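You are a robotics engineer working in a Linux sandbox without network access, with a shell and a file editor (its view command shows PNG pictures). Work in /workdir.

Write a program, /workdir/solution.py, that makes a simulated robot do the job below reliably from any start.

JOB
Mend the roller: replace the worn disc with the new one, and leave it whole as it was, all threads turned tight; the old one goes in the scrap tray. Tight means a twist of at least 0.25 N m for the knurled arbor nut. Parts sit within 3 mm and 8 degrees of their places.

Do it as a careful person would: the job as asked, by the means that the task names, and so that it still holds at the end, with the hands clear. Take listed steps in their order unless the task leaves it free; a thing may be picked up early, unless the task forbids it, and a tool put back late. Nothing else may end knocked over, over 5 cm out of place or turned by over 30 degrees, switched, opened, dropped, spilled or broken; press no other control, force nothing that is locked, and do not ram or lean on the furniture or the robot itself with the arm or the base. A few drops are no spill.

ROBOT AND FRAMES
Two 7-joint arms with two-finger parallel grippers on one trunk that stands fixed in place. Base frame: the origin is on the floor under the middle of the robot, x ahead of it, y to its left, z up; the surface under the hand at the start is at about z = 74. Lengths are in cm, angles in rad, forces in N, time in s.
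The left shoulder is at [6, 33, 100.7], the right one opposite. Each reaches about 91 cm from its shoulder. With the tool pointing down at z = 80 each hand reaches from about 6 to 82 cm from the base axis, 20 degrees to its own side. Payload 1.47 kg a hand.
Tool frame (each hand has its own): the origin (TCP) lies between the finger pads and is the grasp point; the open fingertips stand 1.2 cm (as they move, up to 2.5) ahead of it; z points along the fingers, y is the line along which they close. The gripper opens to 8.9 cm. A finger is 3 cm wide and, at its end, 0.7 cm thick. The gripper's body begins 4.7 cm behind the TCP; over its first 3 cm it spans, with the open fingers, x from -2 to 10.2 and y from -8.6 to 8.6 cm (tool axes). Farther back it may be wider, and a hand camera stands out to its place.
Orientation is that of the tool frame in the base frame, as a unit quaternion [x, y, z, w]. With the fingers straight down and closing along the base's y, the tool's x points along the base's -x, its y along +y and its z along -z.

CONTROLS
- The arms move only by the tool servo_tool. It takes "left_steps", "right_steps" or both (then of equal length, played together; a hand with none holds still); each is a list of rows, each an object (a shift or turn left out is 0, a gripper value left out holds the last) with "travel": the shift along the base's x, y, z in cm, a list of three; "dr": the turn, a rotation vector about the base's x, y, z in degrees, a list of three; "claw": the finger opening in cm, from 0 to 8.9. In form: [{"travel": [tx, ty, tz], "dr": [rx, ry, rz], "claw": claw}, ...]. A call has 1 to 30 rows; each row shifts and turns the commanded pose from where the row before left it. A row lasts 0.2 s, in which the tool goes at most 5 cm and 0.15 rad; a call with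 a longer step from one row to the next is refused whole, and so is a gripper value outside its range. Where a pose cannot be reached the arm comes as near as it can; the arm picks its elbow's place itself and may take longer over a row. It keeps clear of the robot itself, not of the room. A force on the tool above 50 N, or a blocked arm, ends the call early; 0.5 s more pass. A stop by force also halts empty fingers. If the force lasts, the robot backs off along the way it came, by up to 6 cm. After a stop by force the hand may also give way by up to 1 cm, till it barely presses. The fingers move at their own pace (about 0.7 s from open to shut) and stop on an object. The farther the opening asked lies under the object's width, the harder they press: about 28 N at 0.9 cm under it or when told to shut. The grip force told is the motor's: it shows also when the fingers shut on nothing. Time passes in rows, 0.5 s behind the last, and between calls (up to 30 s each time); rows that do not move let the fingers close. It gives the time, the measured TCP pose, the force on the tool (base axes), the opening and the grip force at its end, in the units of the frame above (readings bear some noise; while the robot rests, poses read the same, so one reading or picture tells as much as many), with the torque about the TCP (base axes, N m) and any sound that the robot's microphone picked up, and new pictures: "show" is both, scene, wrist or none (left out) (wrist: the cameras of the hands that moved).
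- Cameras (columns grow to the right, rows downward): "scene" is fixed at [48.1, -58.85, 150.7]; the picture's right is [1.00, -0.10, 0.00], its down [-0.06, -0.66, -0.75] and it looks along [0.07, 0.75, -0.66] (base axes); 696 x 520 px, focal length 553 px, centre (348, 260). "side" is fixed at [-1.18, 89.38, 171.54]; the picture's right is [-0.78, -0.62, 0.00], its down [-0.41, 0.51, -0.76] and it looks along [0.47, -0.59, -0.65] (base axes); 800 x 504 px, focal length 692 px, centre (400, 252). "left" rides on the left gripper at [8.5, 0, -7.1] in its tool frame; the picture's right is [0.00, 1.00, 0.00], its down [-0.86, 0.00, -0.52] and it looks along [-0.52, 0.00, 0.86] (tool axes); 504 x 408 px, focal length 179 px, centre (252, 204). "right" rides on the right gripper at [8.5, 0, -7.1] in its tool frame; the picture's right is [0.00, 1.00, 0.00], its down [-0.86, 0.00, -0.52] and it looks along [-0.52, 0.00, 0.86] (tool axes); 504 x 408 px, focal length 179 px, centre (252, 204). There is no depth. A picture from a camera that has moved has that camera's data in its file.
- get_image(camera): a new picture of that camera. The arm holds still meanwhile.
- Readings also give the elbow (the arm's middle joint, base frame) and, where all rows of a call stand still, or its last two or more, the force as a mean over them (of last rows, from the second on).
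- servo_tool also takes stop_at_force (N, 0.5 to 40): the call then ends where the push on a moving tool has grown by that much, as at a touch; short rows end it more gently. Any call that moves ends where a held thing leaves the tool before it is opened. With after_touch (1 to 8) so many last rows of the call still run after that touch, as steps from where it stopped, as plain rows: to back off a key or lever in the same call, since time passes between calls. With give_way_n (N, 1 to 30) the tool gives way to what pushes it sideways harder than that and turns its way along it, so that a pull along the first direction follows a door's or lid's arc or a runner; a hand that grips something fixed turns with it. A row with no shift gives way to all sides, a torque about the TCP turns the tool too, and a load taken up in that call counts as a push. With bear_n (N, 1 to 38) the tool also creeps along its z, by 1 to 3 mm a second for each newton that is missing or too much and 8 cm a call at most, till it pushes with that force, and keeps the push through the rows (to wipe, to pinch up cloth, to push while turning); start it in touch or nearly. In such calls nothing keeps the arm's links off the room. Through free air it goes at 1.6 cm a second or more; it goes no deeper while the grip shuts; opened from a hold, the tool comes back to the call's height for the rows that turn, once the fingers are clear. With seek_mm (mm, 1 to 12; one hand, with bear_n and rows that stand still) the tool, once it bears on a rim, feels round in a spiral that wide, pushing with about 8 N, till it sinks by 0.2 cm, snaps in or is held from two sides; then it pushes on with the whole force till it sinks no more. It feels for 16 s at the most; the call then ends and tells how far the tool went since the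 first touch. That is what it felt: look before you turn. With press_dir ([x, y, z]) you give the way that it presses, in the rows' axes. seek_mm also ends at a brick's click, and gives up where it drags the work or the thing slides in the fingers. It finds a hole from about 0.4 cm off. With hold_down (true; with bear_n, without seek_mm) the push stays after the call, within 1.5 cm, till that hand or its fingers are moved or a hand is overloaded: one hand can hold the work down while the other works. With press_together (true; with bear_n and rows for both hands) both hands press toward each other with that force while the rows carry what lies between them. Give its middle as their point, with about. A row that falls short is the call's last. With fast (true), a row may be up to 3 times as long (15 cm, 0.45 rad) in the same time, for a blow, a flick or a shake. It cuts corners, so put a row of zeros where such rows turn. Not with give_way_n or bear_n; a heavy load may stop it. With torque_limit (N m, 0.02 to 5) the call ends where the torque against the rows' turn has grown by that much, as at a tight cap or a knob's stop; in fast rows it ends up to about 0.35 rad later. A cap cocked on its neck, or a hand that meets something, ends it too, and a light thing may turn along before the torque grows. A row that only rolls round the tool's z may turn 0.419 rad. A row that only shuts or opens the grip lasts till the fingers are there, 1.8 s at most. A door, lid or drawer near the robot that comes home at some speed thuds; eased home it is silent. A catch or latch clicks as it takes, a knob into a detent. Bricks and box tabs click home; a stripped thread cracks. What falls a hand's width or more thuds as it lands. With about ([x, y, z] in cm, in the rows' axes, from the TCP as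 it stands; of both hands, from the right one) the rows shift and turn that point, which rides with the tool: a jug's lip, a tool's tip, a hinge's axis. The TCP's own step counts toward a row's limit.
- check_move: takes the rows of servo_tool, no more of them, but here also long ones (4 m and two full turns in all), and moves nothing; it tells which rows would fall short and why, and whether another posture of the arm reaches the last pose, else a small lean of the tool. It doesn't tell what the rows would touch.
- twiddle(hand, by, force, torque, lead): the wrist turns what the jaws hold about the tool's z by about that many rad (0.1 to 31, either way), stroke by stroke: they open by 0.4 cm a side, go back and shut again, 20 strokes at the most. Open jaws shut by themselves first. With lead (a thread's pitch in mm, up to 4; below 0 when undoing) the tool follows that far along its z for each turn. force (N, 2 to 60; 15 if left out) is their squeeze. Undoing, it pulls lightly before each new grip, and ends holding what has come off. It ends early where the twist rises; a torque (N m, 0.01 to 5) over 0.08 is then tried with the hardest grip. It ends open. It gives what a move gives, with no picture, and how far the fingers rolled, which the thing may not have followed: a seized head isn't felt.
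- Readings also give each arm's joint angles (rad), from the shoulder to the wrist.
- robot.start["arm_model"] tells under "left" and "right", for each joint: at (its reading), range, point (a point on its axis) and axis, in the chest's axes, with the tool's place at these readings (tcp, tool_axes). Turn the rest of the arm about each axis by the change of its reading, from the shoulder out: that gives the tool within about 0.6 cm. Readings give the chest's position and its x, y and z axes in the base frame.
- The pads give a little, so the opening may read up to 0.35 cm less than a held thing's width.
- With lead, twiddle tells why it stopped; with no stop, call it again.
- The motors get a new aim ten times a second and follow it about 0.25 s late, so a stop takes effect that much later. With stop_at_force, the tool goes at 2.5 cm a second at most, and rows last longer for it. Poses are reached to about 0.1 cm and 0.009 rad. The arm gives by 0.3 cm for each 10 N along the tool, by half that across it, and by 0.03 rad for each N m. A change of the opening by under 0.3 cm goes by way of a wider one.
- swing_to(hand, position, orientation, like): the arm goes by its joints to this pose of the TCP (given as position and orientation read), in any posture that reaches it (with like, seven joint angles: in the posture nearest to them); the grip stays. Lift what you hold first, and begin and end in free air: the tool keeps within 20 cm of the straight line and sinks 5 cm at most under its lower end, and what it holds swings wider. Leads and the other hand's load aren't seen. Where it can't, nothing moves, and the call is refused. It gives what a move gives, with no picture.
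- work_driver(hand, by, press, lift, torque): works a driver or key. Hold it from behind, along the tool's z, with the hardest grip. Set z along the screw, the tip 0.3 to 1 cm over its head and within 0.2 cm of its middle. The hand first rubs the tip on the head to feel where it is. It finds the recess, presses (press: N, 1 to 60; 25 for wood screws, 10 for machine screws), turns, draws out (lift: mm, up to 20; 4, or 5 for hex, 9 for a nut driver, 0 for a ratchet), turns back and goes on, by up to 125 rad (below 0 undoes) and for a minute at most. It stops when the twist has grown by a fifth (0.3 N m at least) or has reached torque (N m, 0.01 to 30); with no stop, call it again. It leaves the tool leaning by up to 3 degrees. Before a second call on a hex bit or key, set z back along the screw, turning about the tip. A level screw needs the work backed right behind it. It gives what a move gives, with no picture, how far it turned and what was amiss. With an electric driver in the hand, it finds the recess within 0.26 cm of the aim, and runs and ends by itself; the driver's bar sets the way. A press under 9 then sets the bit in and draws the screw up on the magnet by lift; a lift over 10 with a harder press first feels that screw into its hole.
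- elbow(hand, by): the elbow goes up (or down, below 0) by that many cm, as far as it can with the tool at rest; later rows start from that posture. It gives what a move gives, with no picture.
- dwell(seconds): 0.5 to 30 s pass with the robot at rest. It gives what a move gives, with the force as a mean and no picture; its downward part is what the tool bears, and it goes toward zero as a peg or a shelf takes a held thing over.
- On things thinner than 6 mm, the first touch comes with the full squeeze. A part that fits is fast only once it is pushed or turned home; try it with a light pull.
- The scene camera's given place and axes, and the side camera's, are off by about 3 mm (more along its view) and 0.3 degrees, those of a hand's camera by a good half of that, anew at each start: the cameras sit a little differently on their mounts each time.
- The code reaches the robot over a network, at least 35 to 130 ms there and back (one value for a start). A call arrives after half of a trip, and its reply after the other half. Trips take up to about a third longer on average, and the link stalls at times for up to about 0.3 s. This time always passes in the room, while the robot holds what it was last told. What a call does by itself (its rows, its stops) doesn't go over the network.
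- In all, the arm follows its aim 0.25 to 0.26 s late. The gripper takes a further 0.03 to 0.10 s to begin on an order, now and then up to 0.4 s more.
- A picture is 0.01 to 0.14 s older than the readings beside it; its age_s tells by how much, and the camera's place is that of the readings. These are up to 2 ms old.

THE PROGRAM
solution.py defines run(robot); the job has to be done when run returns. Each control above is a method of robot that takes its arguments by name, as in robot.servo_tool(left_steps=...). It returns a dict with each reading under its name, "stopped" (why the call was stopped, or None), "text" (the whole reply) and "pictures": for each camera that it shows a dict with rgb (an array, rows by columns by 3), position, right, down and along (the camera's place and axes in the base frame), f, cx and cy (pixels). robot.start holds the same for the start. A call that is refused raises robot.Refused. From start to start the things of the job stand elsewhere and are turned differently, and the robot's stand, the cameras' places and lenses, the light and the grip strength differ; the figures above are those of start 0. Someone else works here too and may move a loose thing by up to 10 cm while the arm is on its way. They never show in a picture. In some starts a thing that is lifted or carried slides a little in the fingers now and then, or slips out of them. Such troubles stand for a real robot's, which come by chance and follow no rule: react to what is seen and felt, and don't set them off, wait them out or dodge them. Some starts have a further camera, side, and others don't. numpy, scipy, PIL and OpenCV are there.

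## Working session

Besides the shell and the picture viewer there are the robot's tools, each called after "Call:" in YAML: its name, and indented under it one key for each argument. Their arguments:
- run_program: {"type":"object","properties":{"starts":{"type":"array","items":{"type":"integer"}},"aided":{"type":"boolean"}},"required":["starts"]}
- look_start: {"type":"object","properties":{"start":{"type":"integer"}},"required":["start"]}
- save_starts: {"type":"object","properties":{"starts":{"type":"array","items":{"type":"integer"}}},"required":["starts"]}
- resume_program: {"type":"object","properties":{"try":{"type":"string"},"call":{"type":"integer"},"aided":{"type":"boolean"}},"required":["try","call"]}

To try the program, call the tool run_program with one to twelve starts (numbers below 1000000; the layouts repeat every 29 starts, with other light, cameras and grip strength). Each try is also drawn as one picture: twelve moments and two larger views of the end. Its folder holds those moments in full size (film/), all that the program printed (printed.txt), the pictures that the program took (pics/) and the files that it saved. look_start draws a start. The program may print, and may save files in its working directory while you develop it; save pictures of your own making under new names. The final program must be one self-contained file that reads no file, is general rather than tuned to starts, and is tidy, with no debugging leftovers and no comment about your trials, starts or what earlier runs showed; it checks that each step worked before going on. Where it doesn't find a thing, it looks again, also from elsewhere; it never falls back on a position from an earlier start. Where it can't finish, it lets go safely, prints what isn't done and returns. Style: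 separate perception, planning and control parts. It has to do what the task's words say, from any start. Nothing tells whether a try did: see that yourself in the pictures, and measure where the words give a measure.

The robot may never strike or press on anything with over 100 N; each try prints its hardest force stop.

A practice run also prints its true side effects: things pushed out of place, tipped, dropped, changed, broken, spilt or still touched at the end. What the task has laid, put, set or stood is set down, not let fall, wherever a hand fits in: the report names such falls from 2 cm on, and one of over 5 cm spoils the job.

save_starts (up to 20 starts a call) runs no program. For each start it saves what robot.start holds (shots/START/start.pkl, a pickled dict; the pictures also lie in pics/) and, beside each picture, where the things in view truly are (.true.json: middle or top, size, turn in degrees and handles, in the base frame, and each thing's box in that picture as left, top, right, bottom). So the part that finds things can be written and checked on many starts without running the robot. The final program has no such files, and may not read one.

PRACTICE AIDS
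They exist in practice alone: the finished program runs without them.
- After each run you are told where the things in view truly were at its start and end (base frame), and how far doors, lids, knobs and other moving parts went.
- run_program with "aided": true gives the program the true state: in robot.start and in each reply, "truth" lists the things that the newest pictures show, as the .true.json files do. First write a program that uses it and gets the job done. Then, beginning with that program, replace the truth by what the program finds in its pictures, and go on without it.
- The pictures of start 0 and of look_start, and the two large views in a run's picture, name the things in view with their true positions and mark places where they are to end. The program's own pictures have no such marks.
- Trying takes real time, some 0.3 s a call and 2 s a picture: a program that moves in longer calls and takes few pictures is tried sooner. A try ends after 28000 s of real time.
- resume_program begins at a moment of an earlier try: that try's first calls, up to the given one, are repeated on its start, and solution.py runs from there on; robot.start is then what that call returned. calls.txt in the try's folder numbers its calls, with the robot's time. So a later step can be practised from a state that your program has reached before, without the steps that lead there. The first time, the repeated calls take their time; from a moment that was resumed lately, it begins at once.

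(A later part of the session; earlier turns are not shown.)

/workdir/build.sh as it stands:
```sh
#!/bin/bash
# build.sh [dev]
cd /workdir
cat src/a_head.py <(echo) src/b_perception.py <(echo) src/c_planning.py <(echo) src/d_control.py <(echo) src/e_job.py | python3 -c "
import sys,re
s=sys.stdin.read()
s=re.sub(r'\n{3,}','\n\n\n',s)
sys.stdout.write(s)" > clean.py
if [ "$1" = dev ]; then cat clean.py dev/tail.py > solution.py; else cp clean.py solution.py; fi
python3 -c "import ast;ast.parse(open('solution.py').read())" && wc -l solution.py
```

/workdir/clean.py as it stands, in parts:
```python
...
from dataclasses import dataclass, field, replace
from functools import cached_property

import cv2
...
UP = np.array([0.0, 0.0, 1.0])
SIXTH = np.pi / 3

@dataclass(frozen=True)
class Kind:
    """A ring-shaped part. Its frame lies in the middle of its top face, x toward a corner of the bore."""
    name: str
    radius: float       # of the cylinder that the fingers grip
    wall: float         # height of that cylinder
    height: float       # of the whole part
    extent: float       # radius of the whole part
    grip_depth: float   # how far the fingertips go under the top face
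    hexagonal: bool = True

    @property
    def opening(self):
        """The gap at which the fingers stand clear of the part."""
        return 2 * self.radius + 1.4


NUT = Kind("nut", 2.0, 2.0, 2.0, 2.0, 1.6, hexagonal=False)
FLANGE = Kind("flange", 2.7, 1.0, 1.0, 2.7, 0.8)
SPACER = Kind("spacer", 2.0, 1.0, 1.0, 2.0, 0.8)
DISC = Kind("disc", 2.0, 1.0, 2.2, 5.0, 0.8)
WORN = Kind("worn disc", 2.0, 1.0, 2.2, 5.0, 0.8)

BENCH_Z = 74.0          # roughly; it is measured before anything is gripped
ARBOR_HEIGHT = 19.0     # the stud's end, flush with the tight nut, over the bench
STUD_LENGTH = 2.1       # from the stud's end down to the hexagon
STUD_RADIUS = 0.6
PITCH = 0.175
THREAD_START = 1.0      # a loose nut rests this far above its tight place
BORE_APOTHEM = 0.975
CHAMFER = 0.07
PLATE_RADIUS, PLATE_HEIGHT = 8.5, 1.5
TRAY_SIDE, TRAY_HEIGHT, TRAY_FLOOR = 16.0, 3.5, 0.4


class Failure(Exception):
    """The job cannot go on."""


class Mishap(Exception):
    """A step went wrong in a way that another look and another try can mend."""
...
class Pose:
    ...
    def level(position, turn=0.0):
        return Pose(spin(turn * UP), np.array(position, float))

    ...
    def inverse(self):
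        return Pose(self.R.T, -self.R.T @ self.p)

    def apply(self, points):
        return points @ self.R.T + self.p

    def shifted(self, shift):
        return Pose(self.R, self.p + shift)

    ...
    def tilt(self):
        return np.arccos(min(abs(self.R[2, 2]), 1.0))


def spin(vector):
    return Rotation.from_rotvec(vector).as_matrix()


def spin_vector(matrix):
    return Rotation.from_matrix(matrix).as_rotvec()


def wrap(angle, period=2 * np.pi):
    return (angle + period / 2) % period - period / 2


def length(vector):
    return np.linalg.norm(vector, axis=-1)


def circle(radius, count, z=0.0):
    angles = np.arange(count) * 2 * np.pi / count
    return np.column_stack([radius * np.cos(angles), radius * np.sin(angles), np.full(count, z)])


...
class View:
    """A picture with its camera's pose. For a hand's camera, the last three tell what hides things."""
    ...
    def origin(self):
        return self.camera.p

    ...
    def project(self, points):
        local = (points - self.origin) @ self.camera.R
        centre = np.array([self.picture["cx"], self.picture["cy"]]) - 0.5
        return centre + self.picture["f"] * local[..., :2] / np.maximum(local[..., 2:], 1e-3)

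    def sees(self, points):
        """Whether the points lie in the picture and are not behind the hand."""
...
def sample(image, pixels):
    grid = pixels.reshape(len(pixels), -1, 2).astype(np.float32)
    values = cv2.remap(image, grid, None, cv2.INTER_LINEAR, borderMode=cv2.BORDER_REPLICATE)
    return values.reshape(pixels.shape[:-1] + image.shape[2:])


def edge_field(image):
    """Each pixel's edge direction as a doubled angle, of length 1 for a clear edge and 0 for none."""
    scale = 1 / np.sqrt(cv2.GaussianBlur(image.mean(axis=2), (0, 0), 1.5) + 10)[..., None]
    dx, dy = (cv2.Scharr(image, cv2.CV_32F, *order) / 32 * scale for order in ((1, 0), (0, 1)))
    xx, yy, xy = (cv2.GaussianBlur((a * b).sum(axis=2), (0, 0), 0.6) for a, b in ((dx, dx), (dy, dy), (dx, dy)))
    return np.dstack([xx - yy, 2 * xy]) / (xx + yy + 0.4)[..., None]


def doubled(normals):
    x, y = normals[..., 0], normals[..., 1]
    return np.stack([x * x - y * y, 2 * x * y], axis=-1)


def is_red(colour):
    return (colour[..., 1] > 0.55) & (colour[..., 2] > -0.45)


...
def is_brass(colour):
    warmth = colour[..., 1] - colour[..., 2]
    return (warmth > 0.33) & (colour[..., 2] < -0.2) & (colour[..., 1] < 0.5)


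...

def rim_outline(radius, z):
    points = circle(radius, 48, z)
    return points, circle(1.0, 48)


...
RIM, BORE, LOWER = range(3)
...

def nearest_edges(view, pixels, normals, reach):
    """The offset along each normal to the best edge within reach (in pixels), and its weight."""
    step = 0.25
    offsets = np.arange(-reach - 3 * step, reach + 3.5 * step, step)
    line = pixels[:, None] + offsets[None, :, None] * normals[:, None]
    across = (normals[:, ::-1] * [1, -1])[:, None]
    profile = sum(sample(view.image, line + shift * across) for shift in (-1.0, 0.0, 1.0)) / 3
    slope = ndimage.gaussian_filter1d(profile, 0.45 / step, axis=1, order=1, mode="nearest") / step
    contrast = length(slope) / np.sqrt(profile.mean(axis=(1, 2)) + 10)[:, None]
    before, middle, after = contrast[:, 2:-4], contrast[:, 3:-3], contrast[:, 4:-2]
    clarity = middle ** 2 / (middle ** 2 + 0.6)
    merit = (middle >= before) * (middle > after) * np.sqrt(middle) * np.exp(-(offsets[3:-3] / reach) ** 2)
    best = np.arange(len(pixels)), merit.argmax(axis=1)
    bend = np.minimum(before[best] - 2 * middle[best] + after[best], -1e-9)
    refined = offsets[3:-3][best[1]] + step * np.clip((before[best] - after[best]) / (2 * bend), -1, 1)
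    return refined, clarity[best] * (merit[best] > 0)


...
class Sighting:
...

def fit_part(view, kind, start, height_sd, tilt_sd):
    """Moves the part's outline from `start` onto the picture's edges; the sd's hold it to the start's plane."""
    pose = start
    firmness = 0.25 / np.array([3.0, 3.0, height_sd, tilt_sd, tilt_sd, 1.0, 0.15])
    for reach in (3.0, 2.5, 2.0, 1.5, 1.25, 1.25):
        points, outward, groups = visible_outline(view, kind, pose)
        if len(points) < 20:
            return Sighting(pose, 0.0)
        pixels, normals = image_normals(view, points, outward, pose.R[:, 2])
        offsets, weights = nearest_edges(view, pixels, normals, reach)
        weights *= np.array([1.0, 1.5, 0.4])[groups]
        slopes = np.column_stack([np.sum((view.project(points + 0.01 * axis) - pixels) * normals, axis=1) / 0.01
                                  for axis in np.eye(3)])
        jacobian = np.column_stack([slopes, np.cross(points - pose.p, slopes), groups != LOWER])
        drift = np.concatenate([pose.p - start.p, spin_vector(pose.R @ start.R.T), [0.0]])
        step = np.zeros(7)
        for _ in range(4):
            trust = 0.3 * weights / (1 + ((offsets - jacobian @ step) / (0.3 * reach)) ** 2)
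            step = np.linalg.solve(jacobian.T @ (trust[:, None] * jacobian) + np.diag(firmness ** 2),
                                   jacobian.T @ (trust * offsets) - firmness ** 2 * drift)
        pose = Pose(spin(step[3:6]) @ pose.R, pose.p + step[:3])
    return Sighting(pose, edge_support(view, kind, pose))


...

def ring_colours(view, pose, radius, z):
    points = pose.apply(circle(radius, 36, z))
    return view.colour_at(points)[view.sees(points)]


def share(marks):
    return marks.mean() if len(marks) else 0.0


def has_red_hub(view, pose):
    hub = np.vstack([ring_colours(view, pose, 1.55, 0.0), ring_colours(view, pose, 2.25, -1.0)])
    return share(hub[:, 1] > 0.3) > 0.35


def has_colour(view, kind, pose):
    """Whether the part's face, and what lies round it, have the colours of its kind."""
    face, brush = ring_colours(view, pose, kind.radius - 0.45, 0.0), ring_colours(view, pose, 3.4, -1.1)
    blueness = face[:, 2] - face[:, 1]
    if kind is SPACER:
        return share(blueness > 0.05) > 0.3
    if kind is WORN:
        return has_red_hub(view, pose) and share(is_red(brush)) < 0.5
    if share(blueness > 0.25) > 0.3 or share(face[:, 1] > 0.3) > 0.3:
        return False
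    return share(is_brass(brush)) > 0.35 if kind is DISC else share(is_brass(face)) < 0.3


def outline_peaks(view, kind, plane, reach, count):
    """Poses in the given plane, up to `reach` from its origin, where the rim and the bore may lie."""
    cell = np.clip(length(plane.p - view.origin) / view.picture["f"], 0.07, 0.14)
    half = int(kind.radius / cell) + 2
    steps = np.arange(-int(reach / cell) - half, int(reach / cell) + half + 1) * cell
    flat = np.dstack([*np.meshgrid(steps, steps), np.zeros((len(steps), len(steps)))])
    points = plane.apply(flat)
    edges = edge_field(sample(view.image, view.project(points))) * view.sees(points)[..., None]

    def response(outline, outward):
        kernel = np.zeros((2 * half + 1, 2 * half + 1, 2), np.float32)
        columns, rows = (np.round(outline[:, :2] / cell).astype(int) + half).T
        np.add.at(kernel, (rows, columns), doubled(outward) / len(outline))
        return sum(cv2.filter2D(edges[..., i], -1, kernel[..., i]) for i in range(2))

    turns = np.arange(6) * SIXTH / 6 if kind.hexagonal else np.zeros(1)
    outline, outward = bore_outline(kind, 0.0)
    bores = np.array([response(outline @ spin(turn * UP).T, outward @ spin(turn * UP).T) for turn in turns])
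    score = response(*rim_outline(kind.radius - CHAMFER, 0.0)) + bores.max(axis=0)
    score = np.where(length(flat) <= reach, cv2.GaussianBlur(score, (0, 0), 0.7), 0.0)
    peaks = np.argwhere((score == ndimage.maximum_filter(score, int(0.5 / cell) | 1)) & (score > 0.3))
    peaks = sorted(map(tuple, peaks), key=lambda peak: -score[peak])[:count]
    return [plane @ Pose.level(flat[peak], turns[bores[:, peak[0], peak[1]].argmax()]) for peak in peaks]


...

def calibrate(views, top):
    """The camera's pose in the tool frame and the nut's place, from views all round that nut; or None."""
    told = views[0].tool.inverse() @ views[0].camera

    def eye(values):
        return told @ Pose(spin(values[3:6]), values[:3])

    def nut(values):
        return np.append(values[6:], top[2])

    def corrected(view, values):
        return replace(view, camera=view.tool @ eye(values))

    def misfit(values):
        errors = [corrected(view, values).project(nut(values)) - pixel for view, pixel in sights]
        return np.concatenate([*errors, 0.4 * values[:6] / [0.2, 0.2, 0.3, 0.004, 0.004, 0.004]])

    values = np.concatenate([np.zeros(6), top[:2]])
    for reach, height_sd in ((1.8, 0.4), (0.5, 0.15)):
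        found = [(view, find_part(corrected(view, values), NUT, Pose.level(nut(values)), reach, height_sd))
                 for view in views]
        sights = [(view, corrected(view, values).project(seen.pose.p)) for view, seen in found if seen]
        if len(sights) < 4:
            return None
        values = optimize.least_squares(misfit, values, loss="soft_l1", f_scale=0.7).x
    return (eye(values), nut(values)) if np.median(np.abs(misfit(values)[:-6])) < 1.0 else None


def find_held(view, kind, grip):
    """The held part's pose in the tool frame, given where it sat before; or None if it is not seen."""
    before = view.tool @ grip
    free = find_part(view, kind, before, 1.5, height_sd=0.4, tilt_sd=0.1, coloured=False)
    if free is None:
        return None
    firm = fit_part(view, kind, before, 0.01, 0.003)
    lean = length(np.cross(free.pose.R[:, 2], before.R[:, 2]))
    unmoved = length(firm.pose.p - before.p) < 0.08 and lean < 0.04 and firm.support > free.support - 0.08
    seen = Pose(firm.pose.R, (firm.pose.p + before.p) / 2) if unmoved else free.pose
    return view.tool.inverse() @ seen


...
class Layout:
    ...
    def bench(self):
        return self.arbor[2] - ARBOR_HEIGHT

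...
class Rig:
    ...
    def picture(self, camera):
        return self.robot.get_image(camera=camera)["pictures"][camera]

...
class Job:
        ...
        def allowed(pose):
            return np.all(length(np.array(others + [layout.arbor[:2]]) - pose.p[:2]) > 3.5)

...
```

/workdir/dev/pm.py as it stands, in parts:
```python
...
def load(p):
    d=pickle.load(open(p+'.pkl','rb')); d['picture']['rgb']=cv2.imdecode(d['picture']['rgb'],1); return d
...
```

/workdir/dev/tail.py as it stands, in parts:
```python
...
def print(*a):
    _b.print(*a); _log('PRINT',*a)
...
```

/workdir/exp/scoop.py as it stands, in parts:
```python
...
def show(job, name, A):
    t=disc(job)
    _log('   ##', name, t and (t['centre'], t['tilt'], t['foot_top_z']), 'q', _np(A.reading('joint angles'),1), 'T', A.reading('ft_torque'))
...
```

View /workdir/pics/hull.png

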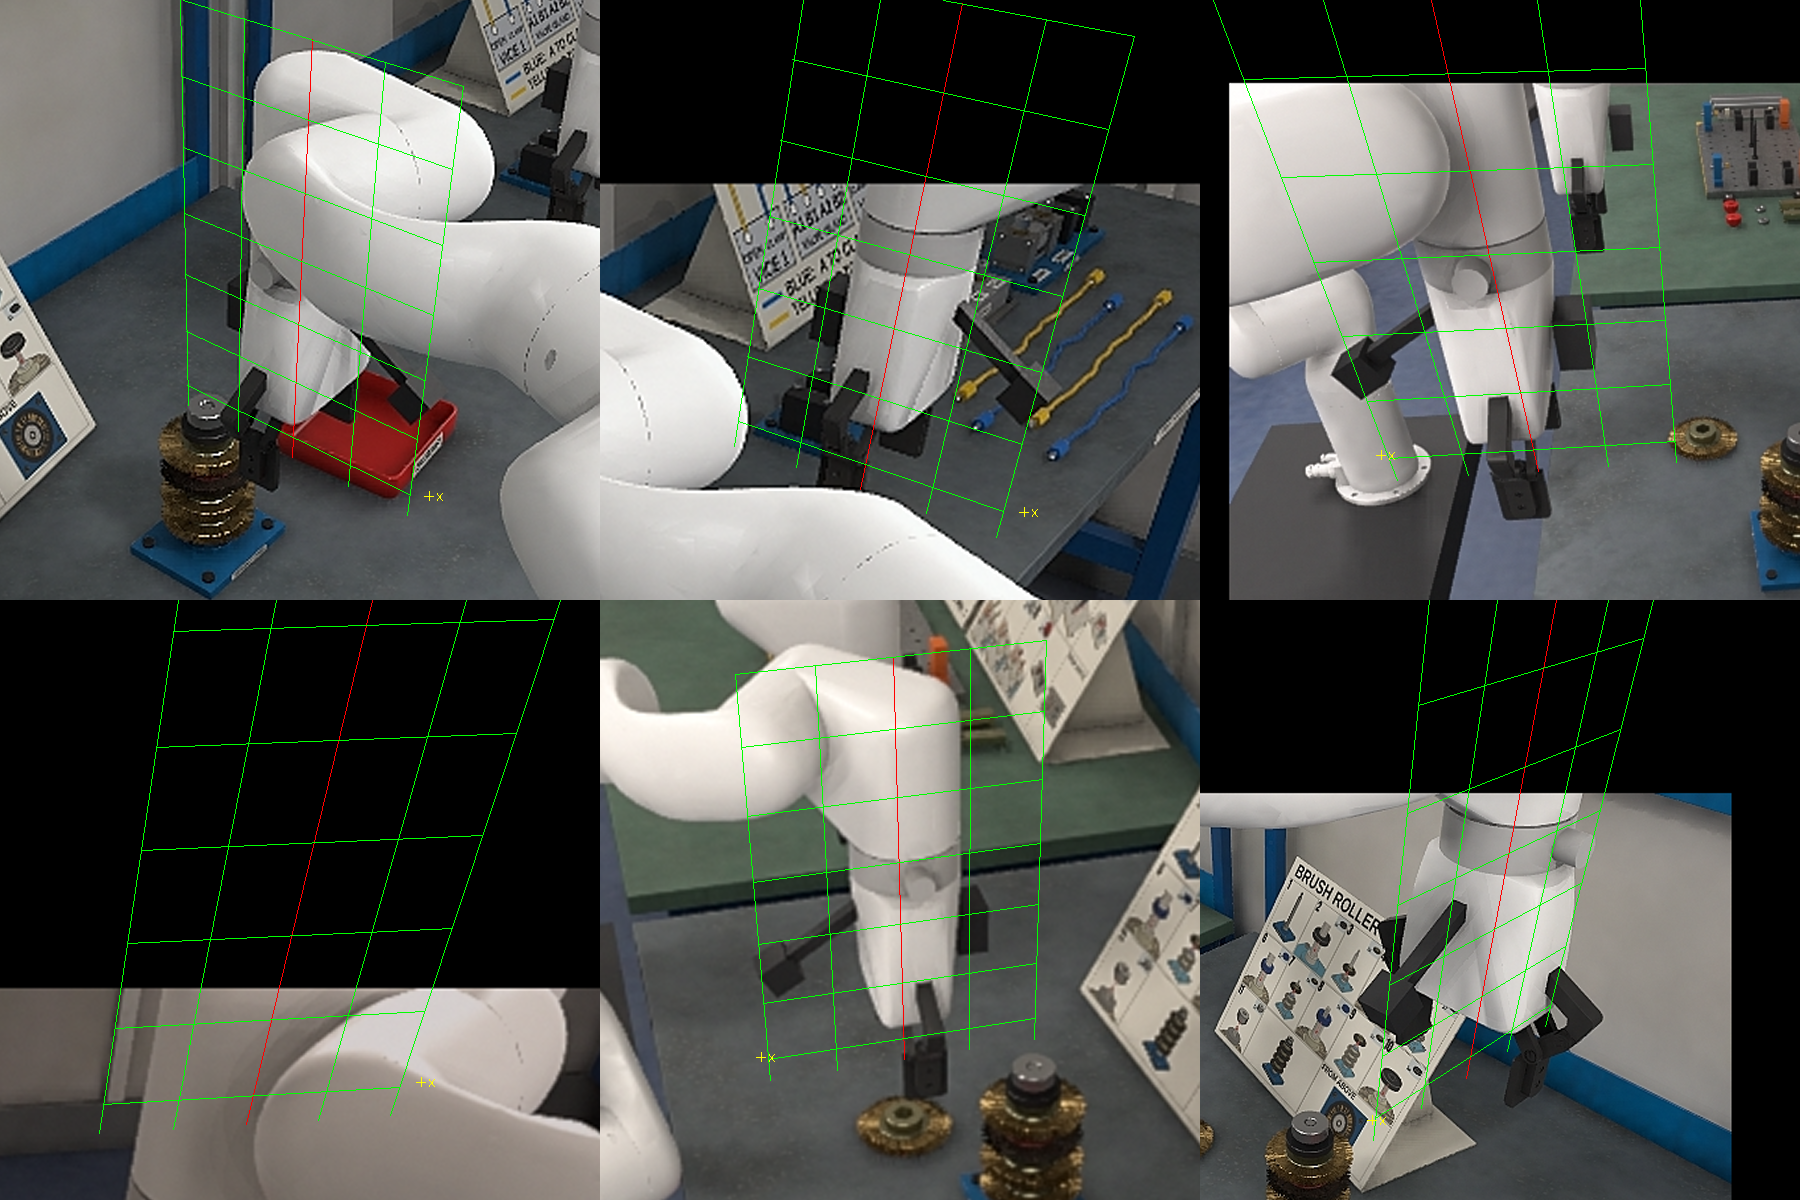

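```bash
cd /workdir; mkdir -p old; cp -r src old/src1; cp clean.py old/clean1.py
python3 - <<'E'
import re
s=open('src/a_head.py').read()
a=s.index('@dataclass(frozen=True)\nclass Kind'); b=s.index('BENCH_Z =')
s=s[:a]+'''@dataclass(frozen=True)
class Kind:
    """A ring-shaped part. Its frame lies in the middle of its top face, x toward a corner of the bore."""
    name: str
    steps: tuple        # (radius, height) of its cylinders from the top down; the fingers grip the first
    grip_depth: float   # how far the fingertips go under the top face
    bore: float = 1.03  # the bore's mean radius
    hexagonal: bool = True

    @property
    def radius(self):
        return self.steps[0][0]

    @property
    def extent(self):
        return max(radius for radius, _ in self.steps)

    @property
    def height(self):
        return sum(height for _, height in self.steps)

    @property
    def has_brush(self):
        return self.extent > self.radius

    @property
    def reversible(self):
        return len(self.steps) == 1

    @property
    def opening(self):
        """The gap at which the fingers stand clear of the part."""
        return 2 * self.radius + 1.4

    @cached_property
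    def cylinders(self):
        """The radius, the top and the bottom of each step."""
        levels = -np.cumsum([0.0] + [height for _, height in self.steps])
        return [(radius, top, bottom) for (radius, _), top, bottom in zip(self.steps, levels, levels[1:])]

    @cached_property
    def corners(self):
        """Points on all its rims."""
        return np.vstack([circle(radius, 24, z) for radius, *levels in self.cylinders for z in levels])

    def middle(self, pose):
        return pose.apply(-self.height / 2 * UP)

    def stood(self, attitude, spot):
        """The pose in which the part, so turned, rests on a level floor with its middle over that spot."""
        pose = Pose(attitude, np.zeros(3))
        return pose.shifted(spot - np.append(self.middle(pose)[:2], pose.apply(self.corners)[:, 2].min()))


NUT = Kind("nut", ((2.0, 1.35), (1.4, 0.65)), 1.6, bore=0.67, hexagonal=False)
FLANGE = Kind("flange", ((2.7, 1.0),), 0.8)
SPACER = Kind("spacer", ((2.0, 1.0),), 0.8)
DISC = Kind("disc", ((2.0, 1.0), (5.0, 1.2)), 0.8)
WORN = replace(DISC, name="worn disc")

'''+s[b:]
s=s.replace("STUD_RADIUS = 0.6\n","")
s=s.replace("CHAMFER = 0.07\n","CHAMFER = 0.07\nCLAMP_RADIUS = 2.6      # of the plates that hold a disc's bristles\n")
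s=s.replace("        return np.arccos(min(abs(self.R[2, 2]), 1.0))","        \"\"\"The angle between the z axis and straight up.\"\"\"\n        return np.arccos(np.clip(self.R[2, 2], -1.0, 1.0))")
s=s.replace('''def circle(radius''','''def unit(vector):
    return vector / np.maximum(length(vector), 1e-9)[..., None]


def toward(heading):
    return np.array([np.cos(heading), np.sin(heading), 0.0])


def circle(radius''')
open('src/a_head.py','w').write(s)

s=open('src/b_perception.py').read()
a=s.index('def rim_outline'); b=s.index('def nearest_edges')
s=s[:a]+'''RIM, BORE, OTHER = range(3)


def ring_edge(radius, z):
    """Points on a ring, the directions that lead from the part over that edge, and those along it."""
    outward = circle(1.0, 48)
    return radius * outward + z * UP, outward, np.cross(UP, outward)


def bore_edge(kind, z):
    if not kind.hexagonal:
        outward = circle(1.0, 24)
        return kind.bore * outward + z * UP, -outward, np.cross(UP, outward)
    outward = np.repeat(circle(1.0, 6) @ spin(SIXTH / 2 * UP).T, 6, axis=0)
    along = np.cross(UP, outward)
    return BORE_APOTHEM * outward + np.tile(np.linspace(-0.38, 0.38, 6), 6)[:, None] * along + z * UP, -outward, along


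def wall_edges(radius, top, bottom, eye):
    """The two lines in which a cylinder's wall turns away from the eye."""
    levels = np.arange(bottom + 0.2, top - 0.1, 0.25)
    angles = np.arctan2(eye[1], eye[0]) + np.arccos(radius / length(eye[:2])) * np.array([1, -1])
    outward = np.repeat([toward(angle) for angle in angles], len(levels), axis=0)
    return radius * outward + np.tile(levels, 2)[:, None] * UP, outward, np.tile(UP, (len(outward), 1))


@cache
def fixed_edges(kind, above):
    """The rings and the bore as they show from above or from below, each with its group."""
    way = 1 if above else -1
    edges = []
    for index, (radius, *levels) in enumerate(kind.cylinders[::way]):
        near, far = levels[::way]
        group = OTHER if index else RIM
        if radius > kind.radius:
            edges.append((group, ring_edge(CLAMP_RADIUS, near)))
        else:
            edges += [(group, ring_edge(radius - CHAMFER, near)), (OTHER, ring_edge(radius, far + way * CHAMFER))]
    return edges + [(BORE, bore_edge(kind, 0.0 if above else -kind.height))]


def hidden(kind, points, eye):
    """Whether the part itself lies between these points and the eye."""
    rays = eye - points
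    climb = np.where(np.abs(rays[:, 2]) < 1e-6, 1e-6, rays[:, 2])
    nearest = -np.sum(points[:, :2] * rays[:, :2], axis=1) / np.maximum(length(rays[:, :2]) ** 2, 1e-9)
    covered = np.zeros(len(points), bool)
    for radius, top, bottom in kind.cylinders:
        enter, leave = np.sort([(top - 0.01 - points[:, 2]) / climb, (bottom + 0.01 - points[:, 2]) / climb], axis=0)
        passing = points + rays * np.clip(nearest, np.maximum(enter, 0.0), np.maximum(leave, 0.0))[:, None]
        covered |= (leave > 0) & (length(passing[:, :2]) < radius - 0.01)
    return covered


def outline(kind, pose, origin):
    """The edges that show from `origin`: points, directions outward and along, and groups."""
    eye = pose.inverse().apply(origin)
    edges = fixed_edges(kind, bool(eye[2] > -kind.height / 2))
    edges = edges + [(OTHER, wall_edges(radius, top, bottom, eye)) for radius, top, bottom in kind.cylinders
                     if radius <= kind.radius < length(eye[:2])]
    points, outward, along = (np.vstack([edge[i] for _, edge in edges]) for i in range(3))
    groups = np.concatenate([np.full(len(edge[0]), group) for group, edge in edges])
    shown = ~hidden(kind, points, eye)
    return pose.apply(points[shown]), outward[shown] @ pose.R.T, along[shown] @ pose.R.T, groups[shown]


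def pictured_outline(view, kind, pose):
    """The edges that the picture can show: points, their pixels, the normals there, and groups."""
    edges = outline(kind, pose, view.origin)
    seen = view.sees(edges[0])
    points, outward, along, groups = (array[seen] for array in edges)
    pixels = view.project(points)
    normals = unit(view.project(points + 0.01 * along) - pixels)[:, ::-1] * [1, -1]
    inverted = np.sum(normals * (view.project(points + 0.01 * outward) - pixels), axis=1) < 0
    return points, pixels, np.where(inverted[:, None], -normals, normals), groups


def one_per_cell(places, cell):
    """The indices of places thinned out so that edges which fall together count once."""
    return np.unique(np.round(places / cell) @ [1.0, 1e4], return_index=True)[1]


'''+s[b:]
a=s.index('def fit_part'); b=s.index('def ring_colours')
s=s[:a]+'''def edge_equations(view, kind, pose, reach):
    """How far the outline is from the picture's edges, and how a shift, a turn and a swelling change that."""
    points, pixels, normals, groups = pictured_outline(view, kind, pose)
    if len(points) < 20:
        return np.zeros((0, 7)), np.zeros(0), np.zeros(0)
    offsets, weights = nearest_edges(view, pixels, normals, reach)
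    slopes = np.column_stack([np.sum((view.project(points + 0.01 * axis) - pixels) * normals, axis=1) / 0.01
                              for axis in np.eye(3)])
    jacobian = np.column_stack([slopes, np.cross(points - pose.p, slopes), groups != OTHER])
    return jacobian, offsets, weights * np.array([1.0, 1.5, 0.4])[groups]


def fit_part(views, kind, start, height_sd, tilt_sd, reaches=(3.0, 2.5, 2.0, 1.5, 1.25, 1.25)):
    """Moves the part's outline from `start` onto the pictures' edges; the sd's hold it to the start's plane."""
    pose = start
    firmness = 0.25 / np.array([3.0, 3.0, height_sd, tilt_sd, tilt_sd, 1.0, 0.15])
    for reach in reaches:
        equations = [edge_equations(view, kind, pose, reach) for view in views]
        jacobian, offsets, weights = map(np.concatenate, zip(*equations))
        drift = np.concatenate([pose.p - start.p, spin_vector(pose.R @ start.R.T), [0.0]])
        step = np.zeros(7)
        for _ in range(4):
            trust = 0.3 * weights / (1 + ((offsets - jacobian @ step) / (0.3 * reach)) ** 2)
            step = np.linalg.solve(jacobian.T @ (trust[:, None] * jacobian) + np.diag(firmness ** 2),
                                   jacobian.T @ (trust * offsets) - firmness ** 2 * drift)
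        pose = Pose(spin(step[3:6]) @ pose.R, pose.p + step[:3])
    return pose


def edge_matches(view, kind, pose):
    """For each point of the outline: how well the picture has an edge there, its pixel and its group."""
    points, pixels, normals, groups = pictured_outline(view, kind, pose)
    matches = np.sum(sample(view.edges, pixels) * doubled(normals), axis=1) if len(points) else np.zeros(0)
    return matches, pixels, groups


def face_sighting(view, kind, pose):
    """Rates a pose whose top face is turned to the camera, mainly by that face's rim and bore."""
    matches, _, groups = edge_matches(view, kind, pose)
    rim, bore, other = (matches[groups == group].sum() / max(np.sum(groups == group), least)
                        for group, least in ((RIM, 28), (BORE, 14), (OTHER, 8)))
    return Sighting(pose, 0.3 * (rim + bore) + 0.25 * min(rim, bore) + 0.15 * other)


def evidence(matches):
    """Grows with each edge that is where it should be, and shrinks with each that is missing."""
    return (matches.sum(axis=0) - 0.3 * len(matches)) / np.sqrt(len(matches) + 20.0)


def free_sighting(views, kind, pose):
    """Rates a pose of any attitude by all its edges."""
    rated = []
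    for view in views:
        matches, pixels, _ = edge_matches(view, kind, pose)
        cell = max(1.5, 0.25 * view.picture["f"] / length(pose.p - view.origin))
        rated.append(evidence(matches[one_per_cell(pixels, cell)]))
    return Sighting(pose, np.mean(rated))


'''+s[b:]
a=s.index('def outline_peaks'); b=s.index('def calibrate')
s=s[:a]+'''def outline_peaks(view, kind, plane, attitudes, reach, count, allowed):
    """Likely poses, best first: `attitudes` are poses in the plane's frame, slid up to `reach` along it."""
    cell = np.clip(length(plane.p - view.origin) / view.picture["f"], 0.07 if reach < 4 else 0.11, 0.16)
    margin, tile = int(5.0 / cell), int(min(2 * reach, 7.0) / cell) + 1
    tiles = int(np.ceil(2 * reach / cell / tile))
    steps = (np.arange(tiles * tile + 2 * margin) - margin - tiles * tile // 2) * cell
    flat = np.dstack([*np.meshgrid(steps, steps), np.zeros((len(steps), len(steps)))])
    points = plane.apply(flat)
    seen = view.sees(points)
    edges = edge_field(sample(view.image, view.project(points))) * seen[..., None]
    busy = cv2.blur(length(edges), (int(5.0 / cell),) * 2) > 0.05
    wanted = seen & busy & (length(flat) <= reach) & allowed(points)
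    windows = [np.lib.stride_tricks.sliding_window_view(edges[..., i].copy(), (tile, tile)) for i in range(2)]
    eye = plane.inverse().apply(view.origin)

    def response(attitude, row, column):
        middle = flat[row + tile // 2, column + tile // 2]
        edge, _, along, _ = outline(kind, attitude.shifted(middle), eye)
        cast, ahead = ((eye + (q - eye) * eye[2] / (eye[2] - q[:, 2:]))[:, :2] for q in (edge, edge + 0.01 * along))
        kept = one_per_cell(cast, 0.2)
        columns, rows = np.round((cast[kept] - middle[:2]) / cell).astype(int).clip(-margin, margin).T
        directions = -doubled(unit(ahead - cast)[kept]).astype(np.float32)
        return evidence(sum(windows[i][row + rows, column + columns] * directions[:, i, None, None] for i in range(2)))

    score, which = np.zeros(wanted.shape, np.float32), np.zeros(wanted.shape, int)
    for row, column in product(range(margin, margin + tiles * tile, tile), repeat=2):
        area = np.s_[row:row + tile, column:column + tile]
        if wanted[area].any():
            scores = np.array([response(attitude, row, column) for attitude in attitudes])
            score[area], which[area] = scores.max(axis=0) * wanted[area], scores.argmax(axis=0)
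    score = cv2.GaussianBlur(score, (0, 0), 0.7)
    peaks = np.argwhere((score == ndimage.maximum_filter(score, int(0.5 / cell) | 1)) & (score > -0.5) & wanted)
    peaks = sorted(map(tuple, peaks), key=lambda peak: -score[peak])[:count]
    return [plane @ attitudes[which[peak]].shifted(flat[peak]) for peak in peaks]


def anywhere(points):
    return True


def find_part(view, kind, plane, reach, height_sd=0.03, tilt_sd=0.005, coloured=True, allowed=anywhere):
    """The best sighting of such a part with its top face about in the given plane, or None."""
    turns = [Pose.level(np.zeros(3), turn) for turn in np.arange(6 if kind.hexagonal else 1) * SIXTH / 6]
    starts = outline_peaks(view, kind, plane, turns, reach, 4 if reach < 4 else 12, allowed)
    found = [face_sighting(view, kind, fit_part([view], kind, start, height_sd, tilt_sd)) for start in starts]
    found = [seen for seen in found if seen.support > 0.42 and (not coloured or has_colour(view, kind, seen.pose))]
    return max(found, key=lambda seen: seen.support, default=None)


'''+s[b:]
s=s.replace("firm = fit_part(view, kind, before, 0.01, 0.003)","firm = face_sighting(view, kind, fit_part([view], kind, before, 0.01, 0.003))")
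open('src/b_perception.py','w').write(s)
s=open('src/a_head.py').read()
s=s.replace("from functools import cached_property\n","from functools import cache, cached_property\nfrom itertools import product\n")
open('src/a_head.py','w').write(s)
E
./build.sh; cat > dev/t_reg.py <<'E'
"""regression: old vs new find_part on saved pictures with truth"""
import sys,glob,time,importlib.util,numpy as np
sys.path[:0]=['.','dev','old']
from pm import load
import clean as N, clean1 as O
NM={'knurled arbor nut':'NUT','roller flange':'FLANGE','spacer':'SPACER','disc':'DISC','worn disc':'WORN'}
def view(S,d):
    T=S.Pose(*d['tool']); return S.View(d['picture'],T@S.Pose(*d['eye']),d['balance'],T,d['gap'])
if __name__=='__main__':
    rng=np.random.default_rng(0); res={}; tm={'O':0,'N':0}
    for f in sorted(glob.glob('runs/015_*/p*.pkl'))[::int(sys.argv[1])]:
        if int(f[-7:-4])<30: continue
        d=load(f[:-4])
        if 'tool' not in d: continue
        tcp=d['tool'][1]
        ts=[t for t in d['truth'] if t['name'] in NM and t['tilt']<2 and np.hypot(*(np.array(t['centre'][:2])-tcp[:2]))<1.5 and t['centre'][2]<tcp[2]]
        if not ts: continue
        t=max(ts,key=lambda t:t['centre'][2]); top=np.array([*t['centre'][:2],t['foot_top_z'][1]])
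        if tcp[2]-top[2]>9: continue
        off=np.append(rng.uniform(-.5,.5,2),0); held=d['load'] is not None
        for nm,S in (('O',O),('N',N)):
            k=getattr(S,NM[t['name']]); t0=time.time()
            s=S.find_part(view(S,d),k,S.Pose.level(top+off),1.5 if held else 2.5,coloured=not held,**(dict(height_sd=.4,tilt_sd=.1) if held else {})); tm[nm]+=time.time()-t0
            e=[np.nan]*6 if s is None else [*(d['tool'][0].T@(s.pose.p-top)),np.degrees(S.wrap(s.pose.turn-np.radians(t['yaw']+90),S.SIXTH)) if k.hexagonal else 0,np.degrees(np.arccos(min(abs(s.pose.R[2,2]),1))),s.support]
            res.setdefault((k.name,held,nm),[]).append(e)
    for k,v in sorted(res.items()):
        v=np.array(v); print(k,len(v),'miss',np.isnan(v[:,0]).sum(),'med',np.nanmedian(v,0).round(2),'sd',np.nanstd(v,0).round(2),'minsup %.2f'%np.nanmin(v[:,5]))
    print(tm)
E
python3 dev/t_reg.py 1
```

```text
1466 solution.py
('disc', False, 'N') 75 miss 5 med [-0.02  0.    0.01 -0.03  0.13  0.74] sd [0.06 0.03 0.03 0.69 0.12 0.09] minsup 0.43
('disc', False, 'O') 75 miss 4 med [-0.03  0.    0.01 -0.04  0.14  0.74] sd [0.06 0.03 0.03 0.65 0.12 0.1 ] minsup 0.42
('disc', True, 'N') 53 miss 0 med [ 0.03  0.   -0.05 -0.04  0.56  0.76] sd [0.13 0.03 0.15 0.41 0.54 0.06] minsup 0.63
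('disc', True, 'O') 53 miss 0 med [-0.    0.   -0.02 -0.05  0.49  0.77] sd [0.13 0.03 0.15 0.38 0.39 0.05] minsup 0.67
('flange', False, 'N') 34 miss 0 med [-0.    0.01 -0.    0.13  0.11  0.81] sd [0.15 0.08 0.04 4.7  0.14 0.08] minsup 0.44
('flange', False, 'O') 34 miss 0 med [ 0.    0.01 -0.    0.15  0.11  0.81] sd [0.15 0.08 0.04 4.7  0.14 0.08] minsup 0.45
('flange', True, 'N') 35 miss 1 med [-0.03 -0.01  0.05  0.    0.45  0.71] sd [0.13 0.03 0.15 0.72 1.39 0.07] minsup 0.52
('flange', True, 'O') 35 miss 1 med [-0.03 -0.01  0.05 -0.01  0.44  0.73] sd [0.13 0.03 0.15 0.63 1.58 0.07] minsup 0.49
('nut', False, 'N') 30 miss 0 med [ 0.03 -0.02 -0.01  0.    0.19  0.86] sd [0.07 0.02 0.04 0.   0.08 0.03] minsup 0.79
('nut', False, 'O') 30 miss 0 med [ 0.01 -0.02 -0.01  0.    0.22  0.84] sd [0.07 0.02 0.04 0.   0.09 0.03] minsup 0.77
('nut', True, 'N') 31 miss 0 med [ 0.09  0.01 -0.07  0.    0.48  0.85] sd [0.13 0.03 0.15 0.   0.44 0.1 ] minsup 0.55
('nut', True, 'O') 31 miss 0 med [ 0.06  0.01 -0.04  0.    0.41  0.77] sd [0.15 0.03 0.17 0.   0.79 0.09] minsup 0.49
('spacer', False, 'N') 39 miss 0 med [-0.02 -0.01  0.    0.12  0.17  0.86] sd [0.07 0.03 0.04 0.45 0.12 0.03] minsup 0.80
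('spacer', False, 'O') 39 miss 0 med [-0.02 -0.01  0.    0.12  0.17  0.86] sd [0.07 0.03 0.04 0.45 0.12 0.03] minsup 0.80
('spacer', True, 'N') 36 miss 0 med [-0.06  0.    0.07 -0.05  0.55  0.75] sd [0.15 0.03 0.16 0.55 0.41 0.05] minsup 0.65
('spacer', True, 'O') 36 miss 0 med [-0.06  0.    0.07 -0.07  0.53  0.76] sd [0.15 0.03 0.16 0.54 0.39 0.04] minsup 0.67
('worn disc', False, 'N') 17 miss 7 med [ 0.03 -0.01 -0.02  0.14  0.15  0.73] sd [0.06 0.11 0.04 3.23 0.12 0.18] minsup 0.44
('worn disc', False, 'O') 17 miss 6 med [ 0.03 -0.01 -0.02  0.15  0.13  0.73] sd [0.06 0.11 0.04 2.81 0.11 0.18] minsup 0.44
('worn disc', True, 'N') 35 miss 0 med [-0.04  0.    0.07 -0.1   0.54  0.78] sd [0.14 0.06 0.19 0.52 0.59 0.06] minsup 0.62
('worn disc', True, 'O') 35 miss 0 med [-0.06  0.    0.08 -0.1   0.59  0.78] sd [0.14 0.06 0.19 0.46 0.63 0.06] minsup 0.61
{'O': 80.52137780189514, 'N': 67.49305510520935}
```

```bash
cd /workdir; python3 - <<'E'
s=open('src/b_perception.py').read()
b=s.index('def calibrate')
s=s[:b]+'''@cache
def lying_poses(kind):
    """Ways in which a part may lie or lean on a floor that is 1 cm under the origin."""
    leans = [(0, 1), (27, 6), (58, 10), (90, 12)] + [(122, 10), (153, 6), (180, 1)] * (not kind.reversible)
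    return [kind.stood(spin(np.radians(lean) * axis), -UP) for lean, count in leans for axis in circle(1.0, count)]


def best_turned(views, kind, pose):
    turns = np.arange(6 if kind.hexagonal else 1) * SIXTH / 6
    found = [free_sighting(views, kind, pose @ Pose.level(np.zeros(3), turn)) for turn in turns]
    return max(found, key=lambda seen: seen.support).pose


def find_fallen(views, kind, spot, reach, allowed=anywhere):
    """Sightings, best first, of such a part in any attitude up to `reach` from this spot on the bench."""
    plain, plane = replace(kind, hexagonal=False), Pose.level(spot + UP)
    height_sd = 1.5 if len(views) > 1 else 0.15
    found = []
    for view in views:
        for start in outline_peaks(view, plain, plane, lying_poses(kind), reach, 4 if reach < 4 else 14, allowed):
            for pose in [start] + [kind.overturned(start)] * (not kind.reversible):
                pose = best_turned([view], kind, fit_part([view], plain, pose, height_sd, 0.3, (3.0, 2.5, 2.0)))
                pose = fit_part(views, kind, pose, height_sd, 0.3, (5.0, 3.5, 2.5, 2.0, 1.5, 1.25))
                if np.mean([has_colour(other, kind, pose) for other in views]) > 0.5:
                    found.append(free_sighting(views, kind, pose))
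    return sorted(found, key=lambda seen: -seen.support)


'''+s[b:]
a=s.index('def has_colour'); b=s.index('def outline_peaks')
s=s[:a]+'''def has_colour(view, kind, pose):
    """Whether the part, and what lies round it, have the colours of its kind."""
    near = 0.0 if pose.inverse().apply(view.origin)[2] > 0 else -kind.steps[0][1]
    body, brush = ring_colours(view, pose, kind.radius - 0.45, near), ring_colours(view, pose, 3.4, -1.3)
    blueness = body[:, 2] - body[:, 1]
    if kind is SPACER:
        return share(blueness > 0.05) > 0.3
    if kind is WORN:
        return has_red_hub(view, pose) and share(is_red(brush)) < 0.5
    if share(blueness > 0.25) > 0.3 or share(body[:, 1] > 0.3) > 0.3:
        return False
    return share(is_brass(brush)) > 0.35 if kind is DISC else share(is_brass(body)) < 0.3


'''+s[b:]
open('src/b_perception.py','w').write(s)
s=open('src/a_head.py').read()
s=s.replace('''    def stood(self''','''    def overturned(self, pose):
        """The pose of the part in the same place with its faces swapped."""
        return pose @ Pose(np.diag([1.0, -1.0, -1.0]), -self.height * UP)

    def stood(self''')
open('src/a_head.py','w').write(s)
E
./build.sh; cat > dev/t_fall.py <<'E'
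import sys,glob,time,pickle,numpy as np
sys.path[:0]=['.','dev']
from pm import load
from t_reg import view
import clean as S
from multiprocessing import Pool
K={k.name:k for k in (S.NUT,S.FLANGE,S.SPACER,S.DISC,S.WORN)}
def cases():
    for f in sorted(glob.glob('runs/018_*/drop*.pk')):
        d=pickle.load(open(f,'rb')); d['dir']=f.rsplit('/',1)[0]
        if np.hypot(*(np.array(d['truth']['centre'][:2])-d['arbor'][:2]))>2: yield d
def err(k,s,t):
    tl=np.degrees(s.pose.tilt); tt=t['tilt']
    if k.reversible: tl,tt=min(tl,180-tl),min(tt,180-tt)
    return k.middle(s.pose)-t['centre'],tl-tt
def close(d):
    S.cv2.setNumThreads(1)
    k=K[d['kind']]; t=d['truth']; vs=[view(S,load('%s/p%03d'%(d['dir'],n))) for n in d['shots'][1:]]
    t0=time.time(); spot=np.array([*t['centre'][:2],74.0])+[0.5,-0.4,0]
    f=S.find_fallen(vs,k,spot,3.0); name='%s/p%03d %s tilt %d'%(d['dir'][5:],d['shots'][2],k.name,t['tilt'])
    if not f: return False,k.name,np.nan,np.nan,name+' NONE'
    e,dt=err(k,f[0],t); ok=S.length(e)<0.3 and abs(dt)<5
    wrong=[s.support for s in f if S.length(err(k,s,t)[0])>0.5 or abs(err(k,s,t)[1])>15]
    w=max(wrong,default=-1)
    return ok,k.name,f[0].support,w,name+' e %s dt %.1f sup %.2f wrong %.2f  %.1fs'%(e.round(2),dt,f[0].support,w,time.time()-t0)
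if __name__=='__main__':
    with Pool(2) as p: r=p.map(close,list(cases()))
    for ok,k,s,w,txt in r:
        if not ok or s-w<0.5 or s<2: print(ok,txt)
    for k in K:
        s=np.array([(x[2],x[3]) for x in r if x[1]==k and x[0]]); print(k,len(s),sum(x[1]==k for x in r),'sup',np.percentile(s[:,0],[0,10,50,100]).round(2),'wrong',np.percentile(s[:,1],[50,90,100]).round(2))
E
export OMP_NUM_THREADS=1 OPENBLAS_NUM_THREADS=1; time python3 dev/t_fall.py
```

```text
1499 solution.py
False 018_start11/p235 disc tilt 0 e [-2.4  -1.57  3.58] dt 87.1 sup -0.78 wrong -0.78  2.6s
False 018_start15/p255 disc tilt 0 e [1.   2.13 3.21] dt 66.2 sup -1.36 wrong -1.36  3.2s
False 018_start2/p059 nut tilt 180 e [ 0.16 -0.21  0.57] dt -13.3 sup 2.88 wrong 2.88  2.9s
False 018_start2/p159 disc tilt 0 e [ 0.1  -0.08  0.29] dt 6.2 sup 2.38 wrong 0.80  3.6s
False 018_start2/p196 spacer tilt 180 e [ 0.04 -0.03  0.35] dt 4.6 sup 5.23 wrong -0.95  2.1s
False 018_start2/p223 spacer tilt 180 e [0.02 0.02 0.34] dt 5.4 sup 4.24 wrong 2.07  2.0s
False 018_start2/p251 spacer tilt 180 e [-0.   -0.02  0.35] dt 6.3 sup 4.44 wrong 1.17  1.5s
False 018_start2/p284 worn disc tilt 0 e [-0.03 -0.03  0.35] dt 4.6 sup 4.47 wrong 1.96  4.0s
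False 018_start2/p310 worn disc tilt 0 e [-0.01  0.02  0.31] dt 4.5 sup 4.57 wrong 3.80  4.2s
False 018_start2/p337 worn disc tilt 11 e [0.05 0.06 0.34] dt 4.2 sup 4.96 wrong 2.83  4.0s
False 018_start2/p365 disc tilt 0 e [0.09 0.02 0.29] dt 6.1 sup 2.32 wrong 0.69  3.5s
False 018_start2/p421 disc tilt 0 e [ 0.05 -0.01  0.33] dt 5.6 sup 2.52 wrong 0.61  3.4s
False 018_start3/p051 nut tilt 90 e [ 0.2  -0.13 -0.23] dt 0.7 sup -0.23 wrong -1.24  2.5s
False 018_start3/p178 disc tilt 180 e [ 0.11 -0.13  0.54] dt -8.8 sup 2.76 wrong 2.76  3.6s
False 018_start3/p239 spacer tilt 0 e [ 0.03 -0.03  0.3 ] dt 3.9 sup 4.68 wrong -1.13  2.0s
False 018_start3/p267 spacer tilt 180 e [ 0.04 -0.02  0.32] dt 5.1 sup 4.62 wrong -0.88  1.5s
False 018_start4/p108 flange tilt 180 e [0.01 0.   0.37] dt 5.0 sup 2.78 wrong -0.98  1.6s
False 018_start4/p247 worn disc tilt 0 e [-0.42  2.52  3.59] dt 88.7 sup -1.40 wrong -1.40  2.5s
True 018_start5/p081 nut tilt 90 e [-0.05 -0.05  0.01] dt -2.1 sup 0.50 wrong -0.03  2.7s
True 018_start8/p052 nut tilt 90 e [ 0.06 -0.05  0.05] dt -0.1 sup 1.24 wrong 0.12  2.9s
False 018_start9/p060 nut tilt 0 e [ 3.41 -1.89  0.3 ] dt 59.3 sup -1.03 wrong -1.03  1.6s
nut 15 18 sup [0.5  1.93 3.51 4.79] wrong [1.51 3.13 3.45]
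flange 21 22 sup [3.06 3.36 3.72 4.23] wrong [0.11 1.28 1.51]
spacer 15 20 sup [2.1  2.99 4.77 5.09] wrong [-0.29  0.54  1.36]
disc 26 32 sup [2.47 2.88 3.62 5.15] wrong [0.45 1.11 1.62]
worn disc 13 17 sup [4.05 4.11 4.58 4.93] wrong [1.52 2.33 2.74]
real	2m30.233s
user	4m45.327s
sys	0m1.814s
```

```bash
cd /workdir; cat > dev/t_show.py <<'E'
import sys; sys.path[:0]=['.','dev']
from t_fall import *
import cv2
def tile(v,k,pose,c,size=230):
    px=v.project(np.array(c)); r=v.picture['f']*(4.2 if k.extent<4 else 6.5)/((np.array(c)-v.origin)@v.camera.R[:,2]); s=size/(2*r)
    im=cv2.warpAffine(np.ascontiguousarray(v.picture['rgb'][:,:,::-1]),np.array([[s,0,-s*(px[0]-r)],[0,s,-s*(px[1]-r)]]),(size,size),flags=cv2.INTER_CUBIC)
    im=np.clip(im*1.5,0,255).astype(np.uint8)
    if pose is not None:
        m,p,g=S.edge_matches(v,k,pose)
        for q,mm in zip((p-(px-r))*s,m): cv2.circle(im,tuple(int(round(x)) for x in q),1,(0,255,0) if mm>0.3 else (0,0,255),-1)
    return im
if __name__=='__main__':
    tiles=[]
    for d in cases():
        nm='%s/p%03d'%(d['dir'].split('start')[1],d['shots'][2])
        if nm in sys.argv[1:]:
            k=K[d['kind']]; t=d['truth']; vs=[view(S,load('%s/p%03d'%(d['dir'],n))) for n in d['shots'][1:]]
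            f=S.find_fallen(vs,k,np.array([*t['centre'][:2],74.0])+[0.5,-0.4,0],3.0)
            print(nm,t['centre'],[v.tool.p.round(1).tolist() for v in vs],[(np.round(k.middle(s.pose),2).tolist(),round(np.degrees(s.pose.tilt)),round(s.support,2)) for s in f[:3]])
            for v in vs: tiles.append(tile(v,k,f[0].pose if f else None,t['centre'])); cv2.putText(tiles[-1],nm,(3,14),0,0.45,(0,255,255),1)
    while len(tiles)%6: tiles.append(tiles[0]*0)
    cv2.imwrite('pics/show.png',np.vstack([np.hstack(tiles[i:i+6]) for i in range(0,len(tiles),6)]))
E
python3 dev/t_show.py 2/p223 3/p239 2/p059 3/p051 5/p081 8/p052 11/p235 9/p060 3/p178 4/p108
```

```text
11/p235 [41.6, -2.5, 75.1] [[40.3, -4.9, 82.0], [39.8, -0.6, 82.1], [43.4, -1.0, 82.1]] [([39.2, -4.07, 78.68], 87, np.float64(-0.78)), ([39.12, -3.12, 75.55], 163, np.float64(-1.52)), ([40.13, -0.95, 79.41], 91, np.float64(-2.23))]
2/p059 [40.7, 10.5, 75.0] [[39.8, 8.3, 82.0], [38.6, 11.7, 81.9], [42.6, 12.5, 82.1]] [([40.86, 10.29, 75.57], 167, np.float64(2.88)), ([40.95, 10.38, 75.3], 19, np.float64(2.31)), ([41.03, 10.8, 74.45], 180, np.float64(1.89))]
2/p223 [43.2, 3.1, 74.5] [[42.2, 1.0, 82.1], [41.3, 4.8, 82.1], [45.2, 4.8, 82.0]] [([43.22, 3.12, 74.84], 5, np.float64(4.24)), ([43.66, 3.39, 73.9], 10, np.float64(2.07)), ([42.99, 2.62, 73.79], 8, np.float64(1.05))]
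3/p051 [39.3, -4.2, 75.9] [[41.2, -5.8, 82.2], [37.4, -5.8, 82.5], [38.0, -2.1, 82.4]] [([39.5, -4.33, 75.67], 91, np.float64(-0.23)), ([38.51, -3.13, 75.37], 56, np.float64(-1.24)), ([39.17, -3.85, 75.43], 31, np.float64(-1.28))]
3/p178 [43.9, -37.1, 75.1] [[44.1, -39.5, 89.8], [41.6, -36.9, 90.0], [44.7, -34.9, 86.0]] [([44.01, -37.23, 75.64], 171, np.float64(2.76)), ([43.99, -37.25, 75.65], 171, np.float64(2.74)), ([43.97, -37.27, 75.65], 171, np.float64(2.73))]
3/p239 [63.8, 2.4, 74.5] [[65.5, 0.5, 81.9], [61.8, 1.0, 81.7], [63.0, 4.8, 81.9]] [([63.83, 2.37, 74.8], 4, np.float64(4.68)), ([63.83, 2.37, 74.8], 4, np.float64(4.67)), ([63.83, 2.38, 74.8], 4, np.float64(4.64))]
4/p108 [42.1, 24.7, 74.5] [[42.2, 22.2, 99.0], [39.6, 25.4, 90.0], [43.2, 26.9, 99.0]] [([42.11, 24.7, 74.87], 5, np.float64(2.78)), ([42.11, 24.7, 74.88], 5, np.float64(2.74)), ([42.11, 24.7, 74.88], 6, np.float64(2.72))]
5/p081 [47.4, 18.5, 75.9] [[47.0, 15.9, 82.4], [45.0, 19.2, 82.4], [48.8, 20.6, 82.2]] [([47.35, 18.45, 75.91], 88, np.float64(0.5)), ([47.06, 17.95, 76.01], 93, np.float64(-0.03)), ([47.38, 18.37, 76.06], 88, np.float64(-0.03))]
8/p052 [23.4, 24.5, 75.9] [[25.8, 24.2, 81.9], [22.8, 22.1, 82.0], [21.4, 25.6, 82.1]] [([23.46, 24.45, 75.95], 90, np.float64(1.24)), ([23.46, 24.45, 75.95], 90, np.float64(1.23)), ([23.46, 24.45, 75.96], 90, np.float64(1.21))]
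9/p060 [34.1, -27.2, 75.0] [[35.1, -29.6, 82.1], [31.4, -27.7, 81.9], [34.1, -24.7, 81.9]] [([37.51, -29.09, 75.3], 59, np.float64(-1.03)), ([37.45, -30.49, 72.18], 108, np.float64(-1.42)), ([36.25, -29.32, 76.32], 113, np.float64(-1.49))]
```

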